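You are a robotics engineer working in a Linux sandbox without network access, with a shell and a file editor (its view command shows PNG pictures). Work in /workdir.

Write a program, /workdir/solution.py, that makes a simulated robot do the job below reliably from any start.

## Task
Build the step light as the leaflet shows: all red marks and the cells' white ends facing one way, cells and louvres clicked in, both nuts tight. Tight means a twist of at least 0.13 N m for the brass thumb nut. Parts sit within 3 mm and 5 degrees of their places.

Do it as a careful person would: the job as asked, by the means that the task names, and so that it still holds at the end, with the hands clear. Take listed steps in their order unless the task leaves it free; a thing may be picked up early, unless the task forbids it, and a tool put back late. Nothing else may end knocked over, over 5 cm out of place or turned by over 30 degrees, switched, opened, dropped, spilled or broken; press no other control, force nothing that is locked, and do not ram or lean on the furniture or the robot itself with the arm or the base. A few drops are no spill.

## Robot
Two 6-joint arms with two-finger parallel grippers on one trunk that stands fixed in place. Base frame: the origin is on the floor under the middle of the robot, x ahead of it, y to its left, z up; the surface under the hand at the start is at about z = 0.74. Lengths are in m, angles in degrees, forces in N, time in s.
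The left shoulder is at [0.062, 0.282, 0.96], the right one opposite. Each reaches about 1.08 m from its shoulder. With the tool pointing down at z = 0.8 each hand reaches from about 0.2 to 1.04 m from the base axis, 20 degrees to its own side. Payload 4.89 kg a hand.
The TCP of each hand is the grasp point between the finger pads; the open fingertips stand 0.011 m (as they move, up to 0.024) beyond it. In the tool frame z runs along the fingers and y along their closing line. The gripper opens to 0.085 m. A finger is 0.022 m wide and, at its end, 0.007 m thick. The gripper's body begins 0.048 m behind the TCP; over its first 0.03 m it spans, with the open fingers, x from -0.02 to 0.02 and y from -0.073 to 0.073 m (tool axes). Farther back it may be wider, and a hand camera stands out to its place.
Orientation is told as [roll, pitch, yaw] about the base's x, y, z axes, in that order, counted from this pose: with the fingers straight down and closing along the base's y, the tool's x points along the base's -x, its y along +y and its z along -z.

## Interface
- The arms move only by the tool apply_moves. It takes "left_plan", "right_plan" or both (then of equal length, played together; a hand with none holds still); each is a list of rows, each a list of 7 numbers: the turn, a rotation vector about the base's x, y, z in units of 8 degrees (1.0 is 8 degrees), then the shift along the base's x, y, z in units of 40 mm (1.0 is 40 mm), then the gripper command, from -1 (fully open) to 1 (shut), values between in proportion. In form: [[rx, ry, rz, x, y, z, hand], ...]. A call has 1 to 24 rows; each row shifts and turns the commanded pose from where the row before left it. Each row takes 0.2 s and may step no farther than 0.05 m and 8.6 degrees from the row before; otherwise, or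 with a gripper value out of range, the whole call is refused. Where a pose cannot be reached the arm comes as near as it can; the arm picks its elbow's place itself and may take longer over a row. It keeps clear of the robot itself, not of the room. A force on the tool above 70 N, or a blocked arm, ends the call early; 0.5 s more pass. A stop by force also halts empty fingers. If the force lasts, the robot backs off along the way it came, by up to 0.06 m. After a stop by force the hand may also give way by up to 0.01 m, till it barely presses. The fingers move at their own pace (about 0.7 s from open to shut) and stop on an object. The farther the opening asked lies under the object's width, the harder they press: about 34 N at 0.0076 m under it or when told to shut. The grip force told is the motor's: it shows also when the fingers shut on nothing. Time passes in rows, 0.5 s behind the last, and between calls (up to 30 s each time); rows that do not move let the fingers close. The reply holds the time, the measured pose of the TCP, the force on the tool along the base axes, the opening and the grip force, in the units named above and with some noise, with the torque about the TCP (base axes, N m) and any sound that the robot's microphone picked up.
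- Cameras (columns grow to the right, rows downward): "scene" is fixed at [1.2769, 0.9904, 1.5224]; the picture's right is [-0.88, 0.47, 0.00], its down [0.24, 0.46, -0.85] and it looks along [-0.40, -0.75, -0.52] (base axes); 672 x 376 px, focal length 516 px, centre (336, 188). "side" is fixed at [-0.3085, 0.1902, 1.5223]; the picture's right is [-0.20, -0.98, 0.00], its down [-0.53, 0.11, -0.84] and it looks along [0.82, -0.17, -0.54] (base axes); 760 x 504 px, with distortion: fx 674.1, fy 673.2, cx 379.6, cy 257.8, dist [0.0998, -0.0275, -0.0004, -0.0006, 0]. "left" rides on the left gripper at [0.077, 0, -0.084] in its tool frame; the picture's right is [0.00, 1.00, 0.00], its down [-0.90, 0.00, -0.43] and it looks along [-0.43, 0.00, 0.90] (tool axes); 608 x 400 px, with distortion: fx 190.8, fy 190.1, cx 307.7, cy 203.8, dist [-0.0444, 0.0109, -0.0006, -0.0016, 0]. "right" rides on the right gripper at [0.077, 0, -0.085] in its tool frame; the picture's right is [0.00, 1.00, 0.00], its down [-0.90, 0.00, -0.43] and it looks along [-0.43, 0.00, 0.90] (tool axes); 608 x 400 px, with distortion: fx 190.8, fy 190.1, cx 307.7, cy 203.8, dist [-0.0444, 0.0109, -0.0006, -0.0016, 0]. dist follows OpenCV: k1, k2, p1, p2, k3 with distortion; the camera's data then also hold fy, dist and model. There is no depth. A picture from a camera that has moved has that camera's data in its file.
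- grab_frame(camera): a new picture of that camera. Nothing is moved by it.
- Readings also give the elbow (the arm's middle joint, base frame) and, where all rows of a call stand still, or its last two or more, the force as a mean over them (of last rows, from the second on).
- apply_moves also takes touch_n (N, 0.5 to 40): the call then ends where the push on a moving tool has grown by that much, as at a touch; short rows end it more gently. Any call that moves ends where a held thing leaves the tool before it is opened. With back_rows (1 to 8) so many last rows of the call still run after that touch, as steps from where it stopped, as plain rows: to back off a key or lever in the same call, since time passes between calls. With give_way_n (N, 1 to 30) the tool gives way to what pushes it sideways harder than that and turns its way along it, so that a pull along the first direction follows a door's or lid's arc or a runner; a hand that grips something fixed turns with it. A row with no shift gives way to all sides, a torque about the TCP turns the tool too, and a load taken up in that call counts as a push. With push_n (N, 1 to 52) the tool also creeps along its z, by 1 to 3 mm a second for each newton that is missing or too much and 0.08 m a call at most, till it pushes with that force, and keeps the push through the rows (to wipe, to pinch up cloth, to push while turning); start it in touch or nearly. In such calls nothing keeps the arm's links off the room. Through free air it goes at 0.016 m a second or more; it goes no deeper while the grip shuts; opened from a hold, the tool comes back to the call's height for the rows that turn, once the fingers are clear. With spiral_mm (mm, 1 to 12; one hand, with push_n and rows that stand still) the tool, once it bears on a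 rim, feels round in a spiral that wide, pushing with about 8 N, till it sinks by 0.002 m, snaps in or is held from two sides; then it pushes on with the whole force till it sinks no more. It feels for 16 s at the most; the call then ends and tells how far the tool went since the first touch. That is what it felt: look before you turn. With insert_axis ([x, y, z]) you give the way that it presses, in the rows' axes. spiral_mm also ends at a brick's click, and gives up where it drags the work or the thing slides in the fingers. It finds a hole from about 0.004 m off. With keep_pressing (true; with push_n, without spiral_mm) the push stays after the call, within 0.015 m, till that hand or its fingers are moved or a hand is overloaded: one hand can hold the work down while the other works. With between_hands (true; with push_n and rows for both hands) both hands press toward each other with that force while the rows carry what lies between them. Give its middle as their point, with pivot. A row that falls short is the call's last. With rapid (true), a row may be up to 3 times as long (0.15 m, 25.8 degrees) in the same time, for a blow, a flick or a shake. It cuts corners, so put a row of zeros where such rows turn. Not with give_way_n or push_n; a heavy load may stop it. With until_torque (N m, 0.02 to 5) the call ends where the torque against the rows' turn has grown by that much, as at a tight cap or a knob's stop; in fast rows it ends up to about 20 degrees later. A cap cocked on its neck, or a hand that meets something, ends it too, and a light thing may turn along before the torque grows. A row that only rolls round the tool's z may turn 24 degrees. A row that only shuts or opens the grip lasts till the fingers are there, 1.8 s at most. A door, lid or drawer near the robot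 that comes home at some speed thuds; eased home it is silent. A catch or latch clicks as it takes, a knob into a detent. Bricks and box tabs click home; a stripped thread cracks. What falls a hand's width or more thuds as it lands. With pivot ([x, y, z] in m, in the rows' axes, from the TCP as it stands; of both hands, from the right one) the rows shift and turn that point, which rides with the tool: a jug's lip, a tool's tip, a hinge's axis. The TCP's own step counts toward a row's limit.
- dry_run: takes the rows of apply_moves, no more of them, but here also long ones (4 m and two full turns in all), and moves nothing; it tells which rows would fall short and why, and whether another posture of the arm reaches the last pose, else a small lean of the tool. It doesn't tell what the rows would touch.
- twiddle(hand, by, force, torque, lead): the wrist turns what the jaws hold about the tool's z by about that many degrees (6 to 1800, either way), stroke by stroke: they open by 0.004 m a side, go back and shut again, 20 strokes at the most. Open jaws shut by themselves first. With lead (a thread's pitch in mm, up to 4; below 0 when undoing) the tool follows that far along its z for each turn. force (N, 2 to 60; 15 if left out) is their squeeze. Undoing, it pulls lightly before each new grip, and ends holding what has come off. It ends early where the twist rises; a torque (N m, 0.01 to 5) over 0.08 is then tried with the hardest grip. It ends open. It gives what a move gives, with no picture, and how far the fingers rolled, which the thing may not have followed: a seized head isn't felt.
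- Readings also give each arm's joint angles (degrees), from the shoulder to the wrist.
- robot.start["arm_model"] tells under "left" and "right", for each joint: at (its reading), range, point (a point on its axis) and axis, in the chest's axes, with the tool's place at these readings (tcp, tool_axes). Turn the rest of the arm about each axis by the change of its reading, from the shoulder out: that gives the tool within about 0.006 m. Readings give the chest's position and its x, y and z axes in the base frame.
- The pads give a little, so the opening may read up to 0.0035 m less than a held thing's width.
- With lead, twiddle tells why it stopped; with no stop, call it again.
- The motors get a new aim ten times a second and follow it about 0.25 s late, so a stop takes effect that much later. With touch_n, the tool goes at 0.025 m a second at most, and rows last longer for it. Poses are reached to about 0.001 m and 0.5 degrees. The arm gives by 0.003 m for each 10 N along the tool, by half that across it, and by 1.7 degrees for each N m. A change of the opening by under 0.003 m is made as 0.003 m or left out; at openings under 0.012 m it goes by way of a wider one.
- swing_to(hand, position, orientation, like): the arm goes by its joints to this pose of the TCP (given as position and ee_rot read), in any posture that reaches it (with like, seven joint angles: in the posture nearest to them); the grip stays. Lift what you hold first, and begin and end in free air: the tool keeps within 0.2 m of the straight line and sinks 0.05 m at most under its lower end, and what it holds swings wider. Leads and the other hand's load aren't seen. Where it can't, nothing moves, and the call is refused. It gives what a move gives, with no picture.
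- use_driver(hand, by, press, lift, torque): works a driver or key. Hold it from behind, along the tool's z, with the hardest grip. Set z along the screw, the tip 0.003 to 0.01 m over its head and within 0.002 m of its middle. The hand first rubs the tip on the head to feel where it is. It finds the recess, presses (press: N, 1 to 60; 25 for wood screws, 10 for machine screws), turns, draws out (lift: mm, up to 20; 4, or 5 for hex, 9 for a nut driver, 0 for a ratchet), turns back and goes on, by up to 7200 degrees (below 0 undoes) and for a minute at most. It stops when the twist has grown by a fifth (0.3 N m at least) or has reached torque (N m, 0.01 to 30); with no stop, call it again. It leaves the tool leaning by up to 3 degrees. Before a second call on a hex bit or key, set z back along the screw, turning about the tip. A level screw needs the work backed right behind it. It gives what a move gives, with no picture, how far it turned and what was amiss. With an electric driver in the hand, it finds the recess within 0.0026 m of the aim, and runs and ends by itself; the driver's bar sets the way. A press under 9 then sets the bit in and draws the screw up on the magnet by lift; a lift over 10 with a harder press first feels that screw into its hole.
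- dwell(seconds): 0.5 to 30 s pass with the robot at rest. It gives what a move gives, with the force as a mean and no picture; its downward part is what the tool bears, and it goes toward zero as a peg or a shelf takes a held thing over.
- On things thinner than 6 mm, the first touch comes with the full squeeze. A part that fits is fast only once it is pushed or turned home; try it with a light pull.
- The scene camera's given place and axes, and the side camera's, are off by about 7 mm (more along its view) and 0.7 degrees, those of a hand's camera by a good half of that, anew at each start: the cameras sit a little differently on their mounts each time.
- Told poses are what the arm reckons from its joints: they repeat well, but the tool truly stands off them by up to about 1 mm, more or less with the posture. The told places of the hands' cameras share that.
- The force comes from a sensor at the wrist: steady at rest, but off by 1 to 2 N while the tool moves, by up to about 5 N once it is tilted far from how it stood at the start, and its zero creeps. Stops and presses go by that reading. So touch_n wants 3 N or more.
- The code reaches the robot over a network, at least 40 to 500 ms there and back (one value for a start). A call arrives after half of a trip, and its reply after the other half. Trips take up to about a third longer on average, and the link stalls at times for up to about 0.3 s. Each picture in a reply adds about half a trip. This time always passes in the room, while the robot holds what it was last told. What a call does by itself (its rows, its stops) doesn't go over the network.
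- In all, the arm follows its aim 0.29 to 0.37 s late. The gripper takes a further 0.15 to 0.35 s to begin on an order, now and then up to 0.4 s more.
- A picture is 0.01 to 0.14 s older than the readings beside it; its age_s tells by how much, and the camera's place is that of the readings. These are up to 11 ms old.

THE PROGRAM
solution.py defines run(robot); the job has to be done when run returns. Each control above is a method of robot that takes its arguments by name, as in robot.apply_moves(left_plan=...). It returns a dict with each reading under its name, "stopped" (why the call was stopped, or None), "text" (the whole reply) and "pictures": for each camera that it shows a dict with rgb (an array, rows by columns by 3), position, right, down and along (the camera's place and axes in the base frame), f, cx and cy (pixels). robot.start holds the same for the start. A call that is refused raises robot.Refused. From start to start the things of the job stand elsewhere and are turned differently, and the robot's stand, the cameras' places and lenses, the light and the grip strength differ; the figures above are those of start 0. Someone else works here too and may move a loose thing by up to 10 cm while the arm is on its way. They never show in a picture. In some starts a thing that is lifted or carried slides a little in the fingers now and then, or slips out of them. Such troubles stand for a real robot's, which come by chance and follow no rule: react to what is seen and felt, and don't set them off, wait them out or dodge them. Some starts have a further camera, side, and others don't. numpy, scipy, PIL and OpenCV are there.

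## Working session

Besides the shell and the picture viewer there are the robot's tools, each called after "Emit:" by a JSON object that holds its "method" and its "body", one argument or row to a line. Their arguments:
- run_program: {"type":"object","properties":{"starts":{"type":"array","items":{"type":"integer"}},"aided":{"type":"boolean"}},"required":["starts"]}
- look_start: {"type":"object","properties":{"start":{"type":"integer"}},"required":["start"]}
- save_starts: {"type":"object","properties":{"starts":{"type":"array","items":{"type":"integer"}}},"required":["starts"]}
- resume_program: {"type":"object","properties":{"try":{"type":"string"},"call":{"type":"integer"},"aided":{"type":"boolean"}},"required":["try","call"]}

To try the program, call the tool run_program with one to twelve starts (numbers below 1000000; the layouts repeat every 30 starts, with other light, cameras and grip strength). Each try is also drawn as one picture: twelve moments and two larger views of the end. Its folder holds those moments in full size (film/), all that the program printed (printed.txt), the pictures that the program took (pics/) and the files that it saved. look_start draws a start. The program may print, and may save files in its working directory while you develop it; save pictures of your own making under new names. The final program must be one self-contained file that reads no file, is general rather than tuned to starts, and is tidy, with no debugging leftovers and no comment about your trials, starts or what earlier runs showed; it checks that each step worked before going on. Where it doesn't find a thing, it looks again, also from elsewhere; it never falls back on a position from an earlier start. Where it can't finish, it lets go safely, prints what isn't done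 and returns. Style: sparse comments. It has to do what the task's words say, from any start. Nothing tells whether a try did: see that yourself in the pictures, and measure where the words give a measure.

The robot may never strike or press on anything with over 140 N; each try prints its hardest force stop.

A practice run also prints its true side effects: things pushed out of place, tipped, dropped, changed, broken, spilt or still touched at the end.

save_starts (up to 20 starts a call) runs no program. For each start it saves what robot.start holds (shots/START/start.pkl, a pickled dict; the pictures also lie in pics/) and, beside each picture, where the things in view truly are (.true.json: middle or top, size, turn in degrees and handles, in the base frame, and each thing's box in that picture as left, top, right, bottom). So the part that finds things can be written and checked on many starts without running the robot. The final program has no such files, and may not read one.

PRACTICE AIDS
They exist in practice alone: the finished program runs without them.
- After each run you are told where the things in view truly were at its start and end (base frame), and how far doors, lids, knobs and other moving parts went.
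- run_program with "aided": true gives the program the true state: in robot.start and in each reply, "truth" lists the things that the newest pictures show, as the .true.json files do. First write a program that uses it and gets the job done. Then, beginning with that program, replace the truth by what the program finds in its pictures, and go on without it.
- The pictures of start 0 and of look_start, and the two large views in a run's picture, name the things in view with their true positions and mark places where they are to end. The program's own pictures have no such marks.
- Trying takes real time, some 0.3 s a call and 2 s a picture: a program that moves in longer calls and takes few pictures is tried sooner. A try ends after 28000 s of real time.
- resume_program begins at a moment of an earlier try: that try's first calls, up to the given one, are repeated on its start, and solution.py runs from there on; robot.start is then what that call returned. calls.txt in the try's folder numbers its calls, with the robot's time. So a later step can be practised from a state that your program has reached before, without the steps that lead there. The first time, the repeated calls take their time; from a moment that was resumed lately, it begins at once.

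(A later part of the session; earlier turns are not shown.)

View /workdir/tmp/a.png

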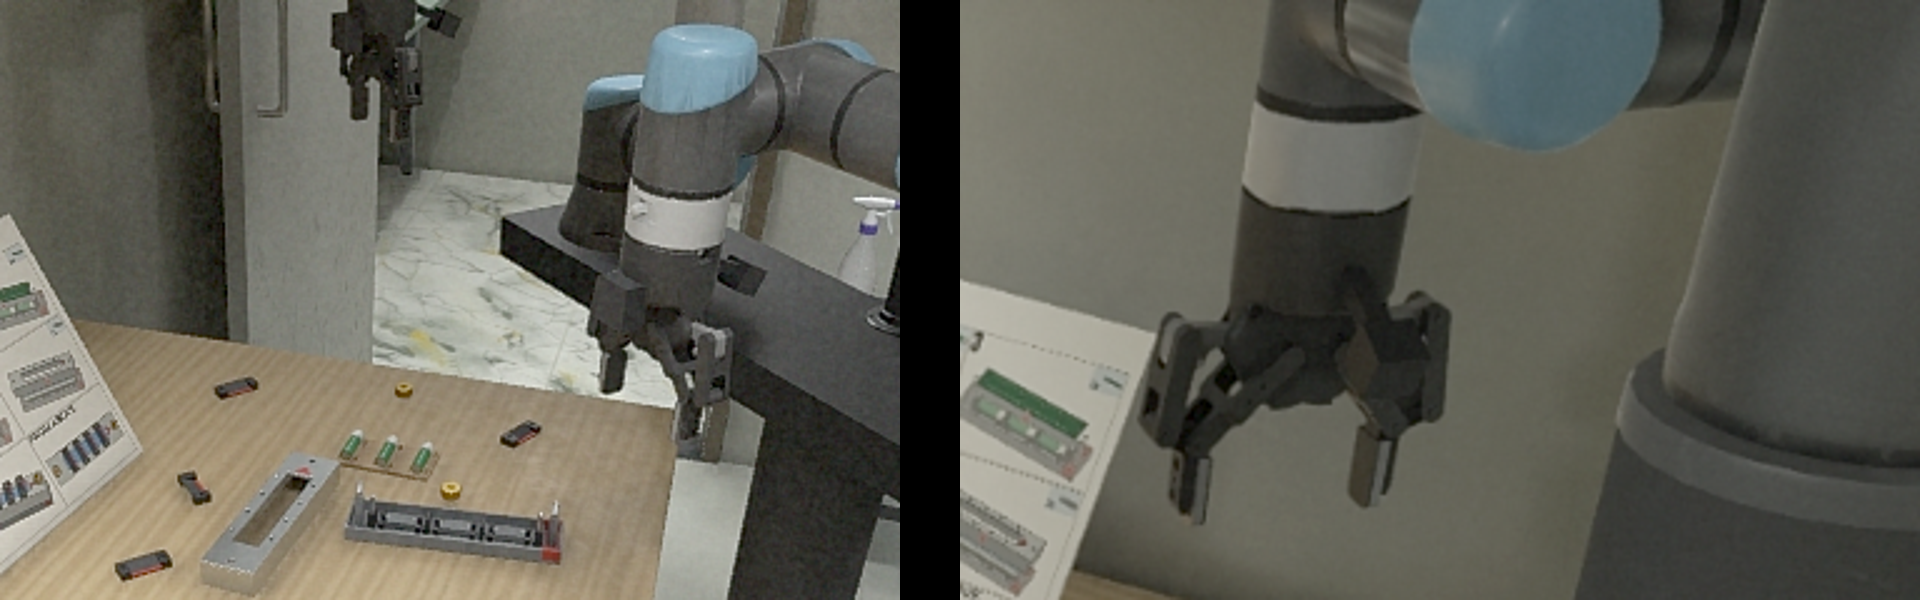

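```bash
cd /workdir && ls && cat build.py && cat src/10_base.py src/20_arm.py
```

```text
base.py
build.py
cam.py
core.py
devlog.py
dv.py
geo.py
m1.py
m2.py
mont.py
pics
runs
shots
solution.py
src
start0
survey_dev.py
t1.py
t2.py
t3.py
t4.py
t5.py
t6.py
tmp
x1.py
x2.py
x3.py
x4.py
x5.py
x6.py
xl.py
xr.py
import glob,sys
s=''.join(open(f).read() for f in sorted(glob.glob('src/*.py')))
open('core.py','w').write(s)
for n in sys.argv[1:]: s+='\n\n'+open(n+'.py').read()
open('solution.py','w').write(s)
"""Builds the step light: cells, board, reflector, lens, cover, louvres and nuts.

Lengths are in mm and angles in degrees; poses are 4 x 4 matrices in the base frame.
A hand's frame has its origin at the TCP, z up along the fingers and the camera towards -x.
A part's frame has its origin in the middle of its underside and x towards its red mark.
"""
import itertools

import cv2
import numpy as np
from scipy.spatial.transform import Rotation

TABLE = 740.0
WIDE_OPEN = 85.3
FLIP = np.diag([-1.0, 1.0, -1.0])


class Trouble(Exception):
    """A step did not work."""


def pose(x=0.0, y=0.0, z=0.0, yaw=0.0, pitch=0.0, roll=0.0):
    T = np.eye(4)
    T[:3, :3] = Rotation.from_euler("xyz", [roll, pitch, yaw], degrees=True).as_matrix()
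    T[:3, 3] = x, y, z
    return T


def twist(v):
    """The pose of a shift v[:3] and a rotation vector v[3:]."""
    T = np.eye(4)
    T[:3, :3] = Rotation.from_rotvec(v[3:], degrees=True).as_matrix()
    T[:3, 3] = v[:3]
    return T


def untwist(T):
    return np.r_[T[:3, 3], Rotation.from_matrix(T[:3, :3]).as_rotvec(degrees=True)]


def frame(axes, origin):
    u, _, v = np.linalg.svd(np.array(axes, float).T)
    T = np.eye(4)
    T[:3, :3], T[:3, 3] = u @ v, origin
    return T


def inv(T):
    return np.linalg.inv(T)


def apply(T, points):
    return np.asarray(points, float) @ T[:3, :3].T + T[:3, 3]


def shifted(T, x=0.0, y=0.0, z=0.0):
    T = T.copy()
    T[:3, 3] += x, y, z
    return T


def wrap(angle):
    return (angle + 180.0) % 360.0 - 180.0


def lean_and_yaw(T):
    """Splits an orientation into a level rotation vector and the yaw that precedes it."""
    axis = np.cross([0.0, 0.0, 1.0], T[:3, 2])
    size = np.linalg.norm(axis)
    lean = axis / max(size, 1e-12) * np.degrees(np.arctan2(size, T[2, 2]))
    R = Rotation.from_rotvec(-lean, degrees=True).as_matrix() @ T[:3, :3]
    return lean, np.degrees(np.arctan2(R[1, 0], R[0, 0]))


def yaw_of(T):
    return lean_and_yaw(T)[1]


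def tilt_of(T):
    return np.linalg.norm(lean_and_yaw(T)[0])


def apart(A, B):
    return np.linalg.norm(A[:2, 3] - B[:2, 3])


def box(x0, x1, y0, y1, z0, z1):
    return np.array([sorted((x0, x1)), sorted((y0, y1)), sorted((z0, z1))], float).T


def fingertip(opening):
    """How far the fingertips stand beyond the TCP."""
    return np.interp(opening, [0, 17, 34, 51, 60, 68, 77, 85.3], [24, 24.3, 23.1, 20.8, 18.9, 16.7, 13.9, 10.8])


def gripper_boxes(opening):
    tip, half = -fingertip(opening), opening / 2
    boxes = [box(-22, 22, -73, 73, 48, 78)]
    for s in (-1, 1):
        boxes += [box(-11, 11, s * half, s * (half + 7.5), tip, tip + 14),
                  box(-11, 11, s * half, s * (half + 14), tip + 14, tip + 38),
                  box(-20, 20, s * min(half, 12 + half / 2), s * (half + 28), tip + 38, 50)]
    return boxes


class Hand:
    """One arm: its reach, its moves and its camera."""

    SHOULDER_Z, OFFSET, WRIST, TOOL = 960.0, 134.0, 100.0, 242.0
    STRETCH, ROLL_LIMIT = 806.0, 166.0

    def __init__(self, robot, name):
        self.robot, self.name = robot, name
        self.side = 1 if name == "left" else -1
        start = robot.start
        model = start["arm_model"][name]
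        chest = frame(start["chest axes"], 1000 * np.array(start["chest position"]))
        self.base = apply(chest, 1000 * np.array(model["point"][0]))[:2]
        self.note(start)
        self.aim = chest @ frame(FLIP @ model["tool_axes"], np.zeros(3))
        self.aim[:3, 3] = self.at[:3, 3]
        self.mount = inv(self.aim) @ camera_pose(start["pictures"][name])
        self.lens_fix = np.eye(4)
        self.calibrated = False
        self.asked = WIDE_OPEN
        self.load = None

    def note(self, reply):
        roll, pitch, yaw = reply[self.name + "_ee_rot"]
        self.at = pose(*1000 * np.array(reply[self.name + "_position"]), yaw, pitch, roll)
        self.opening = 1000 * reply[self.name + "_gripper_width"]
        self.force = np.array(reply.get(self.name + "_mean force", reply[self.name + "_ft_force"]))
        self.reply = reply
        return reply

    def posture(self, T):
        """For a pose: how far the arm is stretched, the wrist's roll, and the arm's heading."""
        wrist = T[:3, 3] + self.TOOL * T[:3, 2] - [*self.base, self.SHOULDER_Z]
        radius = max(np.hypot(*wrist[:2]), self.OFFSET)
        heading = np.arctan2(wrist[1], wrist[0]) + self.side * np.arcsin(self.OFFSET / radius)
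        normal = np.array([-np.sin(heading), np.cos(heading), 0.0])
        outward = np.cross(normal, T[:3, 2])
        outward /= np.linalg.norm(outward)
        forearm_end = wrist - self.WRIST * outward
        stretch = np.linalg.norm(forearm_end - normal * (forearm_end @ normal))
        roll = np.arctan2(np.cross(outward, T[:3, 0]) @ T[:3, 2], outward @ T[:3, 0])
        return stretch, np.degrees(roll), np.degrees(heading)

    def reaches(self, T, spare=0.0):
        stretch, roll, _ = self.posture(T)
        return 170 < stretch < self.STRETCH - spare and abs(roll) < self.ROLL_LIMIT

    def line(self, start, goal, step=36.0, turn=7.5):
        """Poses along a straight line; the yaw goes the way that the wrist allows."""
        ends = []
        for T in (start, goal):
            lean, yaw = lean_and_yaw(T)
            _, roll, heading = self.posture(T)
            ends.append(np.r_[T[:3, 3], lean, heading + roll + wrap(yaw - heading - roll)])
        change = ends[1] - ends[0]
        angle = np.hypot(np.linalg.norm(change[3:6]), change[6])
        rows = int(np.ceil(max(np.linalg.norm(change[:3]) / step, angle / turn, 1e-6)))
        pace = np.ones(1) if rows == 1 else np.r_[0.5, np.ones(rows - 1), 0.5]
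        between = ends[0] + np.outer(np.cumsum(pace) / pace.sum(), change)
        return [twist(v[:6]) @ pose(yaw=v[6]) for v in between]

    def follow(self, poses, **options):
        """Plays the poses as rows; returns why it was stopped, if it was."""
        grip = float(np.clip(1 - 2 * self.asked / WIDE_OPEN, -1, 1))
        for first in range(0, len(poses), 24):
            chain = [self.aim] + poses[first:first + 24]
            rows = []
            for A, B in zip(chain, chain[1:]):
                turn = Rotation.from_matrix(B[:3, :3] @ A[:3, :3].T).as_rotvec(degrees=True)
                rows.append([*map(float, turn / 8), *map(float, (B[:3, 3] - A[:3, 3]) / 40), grip])
            reply = self.note(self.robot.apply_moves(**{self.name + "_plan": rows}, **options))
            self.aim = chain[-1]
            if reply["stopped"]:
                self.aim = self.nearest_on(chain)
                return reply["stopped"]
        return None

    def nearest_on(self, chain):
        fine = [A @ twist(untwist(inv(A) @ B) * k / 20) for A, B in zip(chain, chain[1:]) for k in range(21)]
        best = min(fine, key=lambda T: np.linalg.norm(untwist(inv(self.at) @ T)))
        return best if np.linalg.norm(untwist(inv(self.at) @ best)) < 2 else self.at.copy()

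    def move(self, goal, step=36.0, **options):
        return self.follow(self.line(self.aim, goal, step), **options)

    def rest(self, rows=1):
        return self.follow([self.aim] * rows)

    def look(self):
        return Shot(self.robot.grab_frame(camera=self.name)["pictures"][self.name], self)
```

```bash
cd /workdir && cat src/30_shot.py src/40_parts.py
```

```text
PLAN_FOCAL, PLAN_HALF = 190.0, 380


def camera_pose(picture):
    return frame([picture["right"], picture["down"], picture["along"]], 1000 * np.array(picture["position"]))


def blocked(eye, points, solids, slack=1.0):
    """Which of the points lie behind one of the solids, each a pose and its boxes."""
    hidden = np.zeros(len(points), bool)
    for T, boxes in solids:
        back = inv(T)
        start = apply(back, eye)
        rays = (apply(back, points) - start).astype(np.float32)
        stop = 1 - slack / np.linalg.norm(rays, axis=1)
        slope = 1 / np.where(rays == 0, np.float32(1e-9), rays).T
        for low, high in boxes:
            a = (low - start).astype(np.float32)[:, None] * slope
            b = (high - start).astype(np.float32)[:, None] * slope
            enter, leave = np.minimum(a, b).max(0), np.maximum(a, b).min(0)
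            hidden |= (enter < leave) & (enter < stop) & (leave > 0)
    return hidden


def grown(boxes, by):
    return [b + [[-by], [by]] for b in boxes]


class Shot:
    """A picture of a hand's camera, with its colours taken relative to the table's wood."""

    def __init__(self, picture, hand):
        self.hand, self.opening = hand, hand.opening
        self.tool = camera_pose(picture) @ inv(hand.mount)
        self.tool[:3, 3] = hand.at[:3, 3]
        self.focal = np.array([picture["f"], picture.get("fy", picture["f"])])
        self.centre = np.array([picture["cx"], picture["cy"]]) - 0.5
        self.dist = picture.get("dist", np.zeros(5))
        rgb = picture["rgb"].astype(np.float32)
        logs = np.log(cv2.GaussianBlur(rgb, (0, 0), 0.7) + 5)
        tone = np.dstack([logs[..., 0] - logs[..., 1], logs[..., 2] - logs[..., 1], logs.mean(2)])
        warmth = tone[..., 0] - tone[..., 1]
        wood = (warmth > 0.35) & (tone[..., 0] > 0.03) & (tone[..., 2] > 3.7)
        usual = np.median(tone[wood], axis=0) if wood.sum() > 500 else np.float32([0.2, -0.33, 4.7])
        local = usual
        for blur in (16, 7):
            wood = (abs(tone - local) < [0.05, 0.09, 0.7]).all(2) & (abs(tone - usual) < [0.07, 0.13, 1.0]).all(2)
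            sums = np.dstack([tone * wood[..., None], wood]).astype(np.float32)
            sums = cv2.resize(sums, None, fx=0.25, fy=0.25, interpolation=cv2.INTER_AREA)
            sums = cv2.resize(cv2.GaussianBlur(sums, (0, 0), blur), tone.shape[1::-1])
            local = (sums[..., :3] + 0.03 * local) / (sums[..., 3:] + 0.03)
        self.tone = (tone - local).astype(np.float32)
        gain = np.exp([0.2 - usual[0], 0.0, -0.33 - usual[1]]) * 120 / np.exp(usual[2])
        self.rgb = rgb * gain.astype(np.float32)
        self.carried = [(self.tool @ hand.load.in_hand, hand.load.kind)] if hand.load else []
        self.plan_view = None

    @property
    def camera(self):
        return self.tool @ self.hand.mount @ self.hand.lens_fix

    def project(self, points, camera=None):
        q = apply(inv(self.camera if camera is None else camera), points)
        x, y = np.clip(q[:, :2].T / np.maximum(q[:, 2], 1e-3), -2.5, 2.5)
        k1, k2, p1, p2, k3 = self.dist
        r2 = x * x + y * y
        bulge = 1 + r2 * (k1 + r2 * (k2 + r2 * k3))
        u = x * bulge + 2 * p1 * x * y + p2 * (r2 + 2 * x * x)
        v = y * bulge + p1 * (r2 + 2 * y * y) + 2 * p2 * x * y
        return np.c_[u, v] * self.focal + self.centre

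    def sees(self, points, solids=(), margin=2.0):
        pixels = self.project(points)
        rows, columns = self.rgb.shape[:2]
        inside = (pixels > 4).all(1) & (pixels < [columns - 5, rows - 50]).all(1)
        own = (self.tool, grown(gripper_boxes(self.opening), margin))
        inside[inside] = ~blocked(self.camera[:3, 3], points[inside], [own, *solids])
        return inside

    def materials(self):
        """The picture redrawn as from straight above: a map for each material, and one of what is seen."""
        if self.plan_view is None:
            hidden = np.zeros(self.rgb.shape[:2], np.uint8)
            for T, boxes in [(self.tool, gripper_boxes(self.opening))] + [(U, kind.boxes) for U, kind in self.carried]:
                for b in grown(boxes, 3):
                    corners = self.project(apply(T, list(itertools.product(*b.T))))
                    cv2.fillConvexPoly(hidden, cv2.convexHull(corners.astype(np.int32)), 1)
            hidden[[0, 1, -2, -1]] = hidden[:, [0, 1, -2, -1]] = hidden[-55:] = 1
            lens = np.array([[self.focal[0], 0, self.centre[0]], [0, self.focal[1], self.centre[1]], [0, 0, 1]])
            upright = np.array([[PLAN_FOCAL, 0, PLAN_HALF], [0, PLAN_FOCAL, PLAN_HALF], [0, 0, 1.0]])
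            turn = np.diag([1.0, -1.0, -1.0]) @ self.camera[:3, :3]
            size = (2 * PLAN_HALF + 1,) * 2
            pixels = np.dstack(cv2.initUndistortRectifyMap(lens, np.array(self.dist), turn, upright, size, cv2.CV_32F))
            pixels = np.nan_to_num(pixels).clip(-9, 9999)
            seen = 1 - sample(hidden, pixels, cv2.INTER_NEAREST).astype(np.float32)
            seen[[0, -1]] = seen[:, [0, -1]] = 0
            self.plan_view = {name: m * seen for name, m in materials_of(sample(self.tone, pixels)).items()}
            self.plan_view["seen"] = seen
        return self.plan_view

    def plan_index(self, x, y, z):
        eye = self.camera[:3, 3]
        scale = np.float32(PLAN_FOCAL / np.maximum(eye[2] - z, 20))
        column = ((x - np.float32(eye[0])) * scale + (PLAN_HALF + 0.5)).astype(np.int32).clip(0, 2 * PLAN_HALF)
        row = ((np.float32(eye[1]) - y) * scale + (PLAN_HALF + 0.5)).astype(np.int32).clip(0, 2 * PLAN_HALF)
        return row * (2 * PLAN_HALF + 1) + column


def ramp(value, zero, one):
    return np.clip((value - zero) / (one - zero), 0, 1)


def materials_of(tone):
    red, blue, light = np.moveaxis(tone, -1, 0)
    wood = ramp(abs(red), 0.13, 0.06) * ramp(abs(blue), 0.2, 0.1)
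    grey = ramp(abs(red + 0.18), 0.2, 0.1) * ramp(abs(blue - 0.29), 0.22, 0.11)
    found = dict(wood=wood * ramp(light, -1.1, -0.7), grey=grey,
                 white=grey * ramp(light, -0.25, 0.1),
                 paper=ramp(abs(red + 0.15), 0.14, 0.08) * ramp(blue, 0.08, 0.16) * ramp(light, -0.6, -0.25),
                 black=ramp(light, -0.3, -0.65) * ramp(blue, 0.0, 0.15) * ramp(red, -0.5, -0.35),
                 green=ramp(red, -0.22, -0.38) * ramp(blue, 0.32, 0.2),
                 blue=ramp(red, -0.22, -0.36) * ramp(blue, 0.3, 0.42),
                 red=ramp(red, 0.03, 0.25) * ramp(blue, -0.05, 0.08),
                 brass=ramp(blue, -0.15, -0.35) * ramp(abs(red - 0.05), 0.3, 0.2))
    return {name: m.astype(np.float32) for name, m in found.items()}


def sample(image, pixels, how=cv2.INTER_LINEAR):
    pixels = pixels.astype(np.float32)
    return cv2.remap(image, pixels[..., 0], pixels[..., 1], how, borderMode=cv2.BORDER_REPLICATE)


# Colour mixes that rise across an edge, going out of the named material.
OUT_OF_GREY, OUT_OF_GREEN, OUT_OF_RED = (1, 0, -1), (1, -1, 0), (-1, 1, 0)
OUT_OF_BLACK, OUT_OF_BRASS, INTO_HOLE = (0.4, 0.4, 0.4), (-0.8, 0, 1.4), (-0.5, -0.5, -0.5)


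def edge(a, b, outward, mix, spacing=3.0):
    """Samples along an edge; each row holds a point, the tangent, the way out and the colour mix."""
    a, b = np.array(a, float), np.array(b, float)
    length = np.linalg.norm(b - a)
    count = max(2, int(length / spacing))
    points = a + np.outer(np.linspace(0.8 / length, 1 - 0.8 / length, count), b - a)
    return np.c_[points, np.tile(np.r_[(b - a) / length, outward, mix], (count, 1))]


def polygon(corners, z, mix, spacing=3.0):
    """The edges of a level polygon; going round it anticlockwise, the way out is to the right."""
    pairs = zip(corners, corners[1:] + corners[:1])
    return np.vstack([edge((*a, z), (*b, z), (b[1] - a[1], a[0] - b[0], 0), mix, spacing) for a, b in pairs])


def oblong(x, y):
    return [(-x, -y), (x, -y), (x, y), (-x, y)]


def hole(x, y, z, radius, count=12):
    c, s = np.cos(np.arange(count) * 2 * np.pi / count), np.sin(np.arange(count) * 2 * np.pi / count)
    zero = 0 * c
    return np.c_[x + radius * c, y + radius * s, z + zero, -s, c, zero, -c, -s, zero, np.tile(INTO_HOLE, (count, 1))]


def box_outline(b, eye, mix, spacing=3.0):
    """The edges of a box that lie on its silhouette."""
    rows = []
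    for i, j, k in ((0, 1, 2), (1, 2, 0), (2, 0, 1)):
        for sj, sk in itertools.product((0, 1), repeat=2):
            facing = [(eye[axis] - b[s, axis]) * (2 * s - 1) > 0 for axis, s in ((j, sj), (k, sk))]
            if facing[0] != facing[1]:
                ends, outward = np.zeros((2, 3)), np.zeros(3)
                ends[:, i], ends[:, j], ends[:, k] = b[:, i], b[sj, j], b[sk, k]
                outward[[j, k]] = 2 * sj - 1, 2 * sk - 1
                rows.append(edge(*ends, outward, mix, spacing))
    return np.vstack(rows)


def drum_outline(start, end, radius, eye, mix, spacing=2.0, ends=("cap", "cap")):
    """The silhouette of a cylinder; each end is a cap, a seam on its surface or None."""
    start, end = np.array(start, float), np.array(end, float)
    axis = (end - start) / np.linalg.norm(end - start)
    towards = eye - start - axis * ((eye - start) @ axis)
    distance = max(np.linalg.norm(towards), 1e-6)
    towards, rows = towards / distance, [np.zeros((0, 12))]
    across = np.cross(axis, towards)
    limit = np.arccos(min(1, radius / distance))
    if distance > radius:
        for s in (-1, 1):
            out = np.cos(limit) * towards + s * np.sin(limit) * across
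            rows.append(edge(start + radius * out, end + radius * out, out, mix, spacing))
    for centre, way, style in ((start, -axis, ends[0]), (end, axis, ends[1])):
        for angle in np.arange(-np.pi, np.pi, spacing / radius):
            out = np.cos(angle) * towards + np.sin(angle) * across
            if style == "seam" and abs(angle) < limit - 0.3:
                rows.append(np.r_[centre + radius * out, np.cross(axis, out), way, mix])
            elif style == "cap" and (abs(angle) < limit) != ((eye - centre) @ way > 0):
                rows.append(np.r_[centre + radius * out, np.cross(axis, out), out + way, mix])
    return np.vstack(rows)


def housing_edges(eye):
    rows = box_outline(box(-112, 112, -29, 29, 0, 18), eye, OUT_OF_GREY)
    return rows[(rows[:, 0] < 91) | ((rows[:, 0] > 111.5) & (abs(rows[:, 1]) < 25))]


def cover_edges(eye):
    return np.vstack([polygon(oblong(111.6, 28.6), 30, OUT_OF_GREY),
                      polygon([(74, -10.3), (86.8, 0), (74, 10.3)], 30, OUT_OF_RED)])


def plate_edges(thickness, mix):
    return lambda eye: box_outline(box(-93, 93, -18, 18, 0, thickness), eye, mix)


def cell_edges(eye):
    return np.vstack([drum_outline((-25, 0, 7), (10.5, 0, 7), 7, eye, OUT_OF_GREEN, 1.5, ("cap", "seam")),
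                      drum_outline((10.5, 0, 7), (23.3, 0, 7), 7, eye, OUT_OF_GREY, 1.5, (None, "cap"))])


def louvre_edges(eye):
    rows = box_outline(box(-10, 10, -27, 27, 0, 10.5), eye, OUT_OF_BLACK, 1.5)
    rows = rows[(abs(rows[:, 1]) > 17) | ((rows[:, 0] < -9) & (rows[:, 2] > 10))]
    return np.vstack([rows, hole(0, -21.5, 10.5, 2.6), hole(0, 21.5, 10.5, 2.6)])


def nut_edges(eye):
    return np.vstack([drum_outline((0, 0, 0), (0, 0, 12), 10.8, eye, OUT_OF_BRASS, 1.5), hole(0, 0, 12, 3.2)])


def spots(xs, ys, z):
    return np.array([(x, y, z) for x in xs for y in ys], float)


def fence(x, y, z, along=7, across=2):
    """Spots round an oblong."""
    return np.vstack([spots(np.linspace(-x + 6, x - 6, along), (-y, y), z),
                      spots((-x, x), np.linspace(-y / 2, y / 2, across), z)])


def circle(radius, z, count=8):
    angles = np.arange(count) * 2 * np.pi / count
    return np.c_[radius * np.cos(angles), radius * np.sin(angles), np.full(count, z)]


class Kind:
    """A kind of part. Its looks are groups of spots with the material that they show (or with "-", don't)."""

    def __init__(self, name, size, looks, edges=None, boxes=None, period=360, lies_at=0.0):
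        self.name, self.size, self.looks, self.edges = name, np.array(size, float), looks, edges
        self.period, self.lies_at = period, lies_at
        self.boxes = boxes or [box(-size[0] / 2, size[0] / 2, -size[1] / 2, size[1] / 2, 0, size[2])]


def plate(name, thickness, material, mix):
    looks = [(material, np.vstack([fence(88, 14, thickness, 9), spots((-72, -36, 0, 36, 72), (0,), thickness)])),
             ("-" + material, spots(np.linspace(-80, 80, 7), (-25, 25), thickness / 2)),
             ("-" + material, spots((-100, 100), (-10, 0, 10), thickness / 2)),
             (material, spots((-80, 80), (-10, 0, 10), thickness))]
    return Kind(name, (186, 36, thickness), looks, plate_edges(thickness, mix), period=180, lies_at=10.0)


HOUSING = Kind("housing", (224, 58, 18),
               [("-wood", fence(108, 25, 14, 11)), ("wood", spots(np.linspace(-100, 100, 9), (-38, 38), 9)),
                ("wood", spots((-122, 122), (-20, -10, 10, 20), 9)), ("grey", spots(np.linspace(-100, 80, 7), (-25, 25), 14)),
                ("red", np.vstack([spots((100,), (-20, -13, 13, 20), 4), spots((98, 106), (-27.5, 27.5), 18)]))],
               housing_edges,
               [box(-112, 112, -29, 29, 0, 18), box(-92, 92, -10, 10, 0, 23)]
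               + [box(s * x0, s * x1, -r, r, 0, z) for s in (-1, 1) for x0, x1, r, z in ((84, 107, 5.5, 44), (98, 104, 3, 58))])
COVER = Kind("cover", (224, 58, 30),
             [("grey", np.vstack([fence(107, 23, 30, 11), spots((-90, -80, 93), (-12, 12), 30)])),
              ("-grey", np.vstack([spots(np.linspace(-100, 100, 7), (-35, 35), 30), spots((-118, 118), (-15, 15), 30)])),
              ("-grey", spots((-36, 0, 36), (-9, 0, 9), 27)), ("red", spots((77, 80), (-2.5, 2.5), 30))],
             cover_edges)
BOARD = plate("board", 2.0, "green", OUT_OF_GREEN)
REFLECTOR = plate("reflector", 10.0, "white", OUT_OF_GREY)
LENS = plate("lens", 6.0, "blue", OUT_OF_GREY)
CELL = Kind("cell", (50, 14, 14),
            [("green", spots(np.linspace(-21, 8, 5), (-3.5, 0, 3.5), 9)), ("grey", spots((15, 18, 21), (-3, 0, 3), 9)),
             ("-green", fence(31, 11.5, 7, 6)), ("-grey", spots((15, 21), (-12, 12), 7))],
            cell_edges, lies_at=6.0)
LOUVRE = Kind("louvre", (20, 54, 10.5),
              [("black", np.vstack([spots((-6, -1), (-22, -11, 0, 11, 22), 9), spots((6,), (-22, 22), 9)])),
               ("wood", np.vstack([spots((-17, 17), (-22, -8, 8, 22), 5), spots((-5, 5), (-34, 34), 5)])),
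               ("red", spots((7.5,), (-11, -4, 4, 11), 4))],
              louvre_edges)
NUT = Kind("nut", (22, 22, 12), [("brass", circle(7, 10)), ("-brass", circle(16.5, 6, 10)), ("wood", circle(21, 6, 10))],
           nut_edges, period=0)

# The leaflet's frame lies in the middle of its foot, with y towards where it leans.
LEAFLET_RUN, LEAFLET_TOP = 193.0, 265.0
SLOPE = np.array([0, LEAFLET_RUN, LEAFLET_TOP]) / LEAFLET_TOP


def on_leaflet(xs, heights):
    return np.array([(x, 0, 0) + z * SLOPE for x in xs for z in heights])


LEAFLET = Kind("leaflet", (420, LEAFLET_RUN, LEAFLET_TOP),
               [("paper", on_leaflet(np.linspace(-195, 195, 9), (7,))), ("wood", spots(np.linspace(-195, 195, 9), (-12,), 0)),
                ("paper", on_leaflet((-200, 200), (15, 45, 90, 150, 210))), ("-paper", on_leaflet((-224, 224), (8, 25, 45))),
                ("wood", on_leaflet((-224, 224), (4, 15))), ("-wood", on_leaflet((-140, 0, 140), (40, 100, 160, 220)))],
               boxes=[box(-210, 210, z * SLOPE[1], LEAFLET_RUN, z, z + 15) for z in np.arange(0, LEAFLET_TOP, 15)])
```

```bash
cd /workdir && cat src/50_see.py
```

```text
def likeness(kind, shots, x, y, z, yaws):
    """How well the pictures show the kind at each place (rows) and yaw (columns), from 0 to 1."""
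    cos, sin = np.float32(np.cos(np.radians(yaws))[:, None]), np.float32(np.sin(np.radians(yaws))[:, None])
    x, y, score = np.float32(x)[:, None, None], np.float32(y)[:, None, None], 1.0
    for material, points in kind.looks:
        px, py, pz = np.float32(points.T)
        found = seen = 0.0
        for shot in shots:
            index = shot.plan_index(x + (cos * px - sin * py), y + (sin * px + cos * py), z + pz)
            found = found + shot.materials()[material.lstrip("-")].ravel()[index].sum(2)
            seen = seen + shot.materials()["seen"].ravel()[index].sum(2)
        if material[0] == "-":
            found = seen - found
        doubt = 0.35 * np.maximum(len(points) - seen, 0)
        share = (found + 0.3 * doubt) / (seen + doubt)
        score = score * (np.sqrt(share) if material == "red" else share)
    return score ** (3 / len(kind.looks))


def search(kind, shots, centre, radius, z, most=1, least=0.3):
    """The likeliest poses of the kind within the radius, as (likeness, pose), the best first."""
    step = max(2.0, min(kind.size[:2].min() / 6, 12))
    x, y = [g.ravel() + c for g, c in zip(np.meshgrid(*[np.arange(-radius, radius + 1, step)] * 2), centre)]
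    hint = {COVER: "grey", HOUSING: "-wood", LEAFLET: "paper"}.get(kind, kind.looks[0][0])
    reach = kind.size[:2].min() / 2.5 if kind is not LEAFLET else 14
    near = Kind("", kind.size, [(hint, circle(reach, kind.looks[0][1][0, 2]))])
    share = likeness(near, shots, x, y, z, np.zeros(1))[:, 0] ** (1 / 3)
    keep = (share > 0.34) & (np.hypot(x - centre[0], y - centre[1]) <= radius)
    if kind is LEAFLET:
        keep = (share > 0.15) & (likeness(Kind("", kind.size, [("wood", circle(14, 0))]), shots, x, y, z, np.zeros(1))[:, 0] > 0.01)
    elif kind in (COVER, HOUSING):
        keep &= likeness(Kind("", kind.size, [("wood", circle(70, 0, 16))]), shots, x, y, z, np.zeros(1))[:, 0] > 0.02
    x, y = x[keep], y[keep]
    turn = min(12.0, np.degrees(2.5 * step / kind.size[:2].max()))
    yaws = np.arange(0, max(kind.period, 1), turn)
    if not len(x):
        return []
    scores = np.vstack([likeness(kind, shots, x[k:k + 400], y[k:k + 400], z, yaws) for k in range(0, len(x), 400)])
    best, found = scores.max(1), []
    for _ in range(most + 2):
        i = best.argmax()
        if best[i] < 0.5 * least:
            break
        fx, fy = [g.ravel() + c for g, c in zip(np.meshgrid(*[np.linspace(-step, step, 7)] * 2), (x[i], y[i]))]
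        fine_yaws = yaws[scores[i].argmax()] + (np.linspace(-turn, turn, 9) if kind.period else np.zeros(1))
        fine = likeness(kind, shots, fx, fy, z, fine_yaws)
        weight = np.maximum(fine - 0.93 * fine.max(), 1e-12)
        weight /= weight.sum()
        if fine.max() >= least:
            found.append((fine.max(), pose(weight.sum(1) @ fx, weight.sum(1) @ fy, z, weight.sum(0) @ fine_yaws)))
        best[np.hypot(x - x[i], y - y[i]) < max(kind.size[:2].min(), kind.size[:2].max() / 2)] = 0
    return sorted(found, key=lambda f: -f[0])[:most]


class EdgeView:
    """A part's edges as one picture should show them, and the picture's gradients across them."""

    def __init__(self, kind, T, shot, solids, span):
        self.shot = shot
        rows = kind.edges(apply(inv(T), shot.camera[:3, 3]))
        carried = [(U, grown(load.boxes, 1.5)) for U, load in shot.carried if load is not kind]
        rows = rows[shot.sees(apply(T, rows[:, :3]), [(T, kind.boxes[1:]), *solids, *carried])]
        self.points, self.count = rows[:, :3], len(rows)
        if not self.count:
            return
        self.pixels = shot.project(apply(T, self.points))
        along = shot.project(apply(T, self.points + 0.1 * rows[:, 3:6])) - self.pixels
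        along /= np.linalg.norm(along, axis=1, keepdims=True) + 1e-9
        outward = shot.project(apply(T, self.points + 0.01 * rows[:, 6:9])) - self.pixels
        self.normal = along[:, ::-1] * [1, -1]
        self.normal *= np.where((self.normal * outward).sum(1) < 0, -1, 1)[:, None]
        steps = np.arange(-span - 0.75, span + 0.76, 0.25)
        across = self.pixels[:, None] + steps[:, None] * self.normal[:, None]
        colours = sum(sample(shot.rgb, across + k * along[:, None], cv2.INTER_CUBIC) for k in (-1, 0, 1)) / 3
        profile = np.einsum("nsc,nc->ns", colours, rows[:, 9:12])
        self.rise = cv2.GaussianBlur(profile[:, 6:] - profile[:, :-6], (0, 1), 1.2)
        self.steps = steps[3:-3]

    def offsets(self, T, camera=None):
        """How far each sample would lie from where it was laid, along its normal."""
        return ((self.shot.project(apply(T, self.points), camera) - self.pixels) * self.normal).sum(1)

    def slopes(self, T):
        return np.stack([(self.offsets(T @ twist(0.01 * e)) - self.offsets(T)) / 0.01 for e in np.eye(6)], 1)

    def camera_slopes(self, T):
        return np.stack([(self.offsets(T, self.shot.camera @ twist(0.01 * e)) - self.offsets(T)) / 0.01 for e in np.eye(6)], 1)

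    def match(self, width):
        """The offset of the edge found for each sample, and its weight."""
        rise, i = self.rise, np.arange(self.count)
        peak = (rise[:, 1:-1] >= rise[:, :-2]) & (rise[:, 1:-1] > rise[:, 2:])
        k = 1 + (peak * np.maximum(rise, 0)[:, 1:-1] * np.exp(-0.5 * (self.steps[1:-1] / width) ** 2)).argmax(1)
        a, b, c = rise[i, k - 1], rise[i, k], rise[i, k + 1]
        offset = self.steps[k] + 0.25 * np.clip(0.5 * (a - c) / np.minimum(a - 2 * b + c, -1e-6), -1, 1)
        return offset, ramp(b, 3, 14) * peak[i, k - 1]


class Fit:
    """A part's pose from its edges. Spread is how far the guess may be off in each of the part's six freedoms."""

    def __init__(self, kind, guess, shots, spread, solids=(), sweep=None):
        self.pose, self.support, self.count, self.error = guess, 0.0, 0, np.array(spread, float)
        lay = lambda span: [v for v in (EdgeView(kind, self.pose, s, solids, span) for s in shots) if v.count]
        if sweep is not None:
            self.sweep(lay(16), sweep)
        stiffness, fringe = np.diag(1 / np.r_[spread, 0.15] ** 2), 0.0
        for width in (2.5, 1.8, 1.2, 1.0, 0.8, 0.8):
            self.views = lay(np.ceil(2 * width))
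            if not self.views:
                return
            slopes = np.vstack([np.c_[v.slopes(self.pose), np.ones(v.count)] for v in self.views])
            offset, strength = np.hstack([v.match(width) for v in self.views])
            state = np.r_[untwist(inv(guess) @ self.pose), 0.0]
            change = np.r_[np.zeros(6), fringe]
            for _ in range(4):
                miss = offset - slopes @ change
                weight = strength / (1 + (miss / (0.45 * width)) ** 2) / 0.5 ** 2
                normal = slopes.T @ (slopes * weight[:, None]) + stiffness
                change = np.linalg.solve(normal, slopes.T @ (weight * offset) - stiffness @ state)
            self.pose, fringe = self.pose @ twist(change[:6]), change[6]
        self.count = len(miss)
        self.support = float(np.mean((abs(miss) < 0.8) * np.sqrt(strength)))
        self.error = np.sqrt(np.diag(np.linalg.inv(normal)))[:6]

    def sweep(self, views, ranges):
        """Tries a grid of poses round the guess and keeps the one whose edges rise most."""
        if not views:
            return
        slopes = np.vstack([v.slopes(self.pose) for v in views])
        rise = np.vstack([np.sqrt(ramp(v.rise, 3, 40)) for v in views])
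        counts = np.clip(np.ceil(np.array(ranges) * np.percentile(abs(slopes), 90, axis=0)), 0, 10).astype(int)
        grid = np.array(list(itertools.product(*[np.linspace(-r, r, 2 * n + 1) if n else [0] for r, n in zip(ranges, counts)])))
        index = np.rint((grid @ slopes.T - views[0].steps[0]) * 4).astype(int).clip(0, rise.shape[1] - 1)
        self.pose = self.pose @ twist(grid[rise[np.arange(len(rise)), index].sum(1).argmax()])


ON_TABLE = (3.0, 3.0, 0.01, 0.01, 0.01, 4.0)


def calibrate(hand, kind, guess, shots, solids=()):
    """Finds how the hand's camera truly sits, from pictures of one part lying flat. Returns the part's pose."""
    T, fringe = guess, 0.0
    stiffness = np.diag(1 / np.array([30, 30, 0.01, 0.01, 0.01, 30, 4, 4, 4, 0.6, 0.6, 0.6, 0.15]) ** 2)
    loose = (4.0, 4.0, 4.0, 0.6, 0.6, 4.0)
    seen = [Fit(kind, T, [shot], loose, solids, sweep=(6, 6, 4, 0, 0, 2)) for shot in shots]
    targets = [(view, view.offsets(fit.pose)) for fit in seen if fit.support > 0.5 for view in fit.views]
    if len(targets) < 4:
        raise Trouble(f"the {hand.name} camera does not show the {kind.name} well")
    for width in (None, None, 1.2, 1.0, 0.8, 0.8):
        if width:
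            views = [v for v in (EdgeView(kind, T, shot, solids, 3) for shot in shots) if v.count]
            offset, strength = np.hstack([v.match(width) for v in views])
        else:
            views = [view for view, _ in targets]
            offset = np.hstack([found - view.offsets(T) for view, found in targets])
            strength = np.ones(len(offset))
        slopes = np.vstack([np.c_[v.slopes(T), v.camera_slopes(T), np.ones(v.count)] for v in views])
        state = np.r_[untwist(inv(guess) @ T), untwist(hand.lens_fix), 0.0]
        change = np.r_[np.zeros(12), fringe]
        for _ in range(6):
            miss = offset - slopes @ change
            weight = strength / (1 + (miss / (0.45 * (width or 3))) ** 2) / 0.5 ** 2
            normal = slopes.T @ (slopes * weight[:, None]) + stiffness
            change = np.linalg.solve(normal, slopes.T @ (weight * offset) - stiffness @ state)
        T, hand.lens_fix, fringe = T @ twist(change[:6]), hand.lens_fix @ twist(change[6:12]), change[12]
    if np.mean((abs(miss) < 0.8) * np.sqrt(strength)) < 0.6:
        hand.lens_fix = np.eye(4)
        raise Trouble(f"the {hand.name} camera's pictures of the {kind.name} do not agree")
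    hand.calibrated = True
    return T
```

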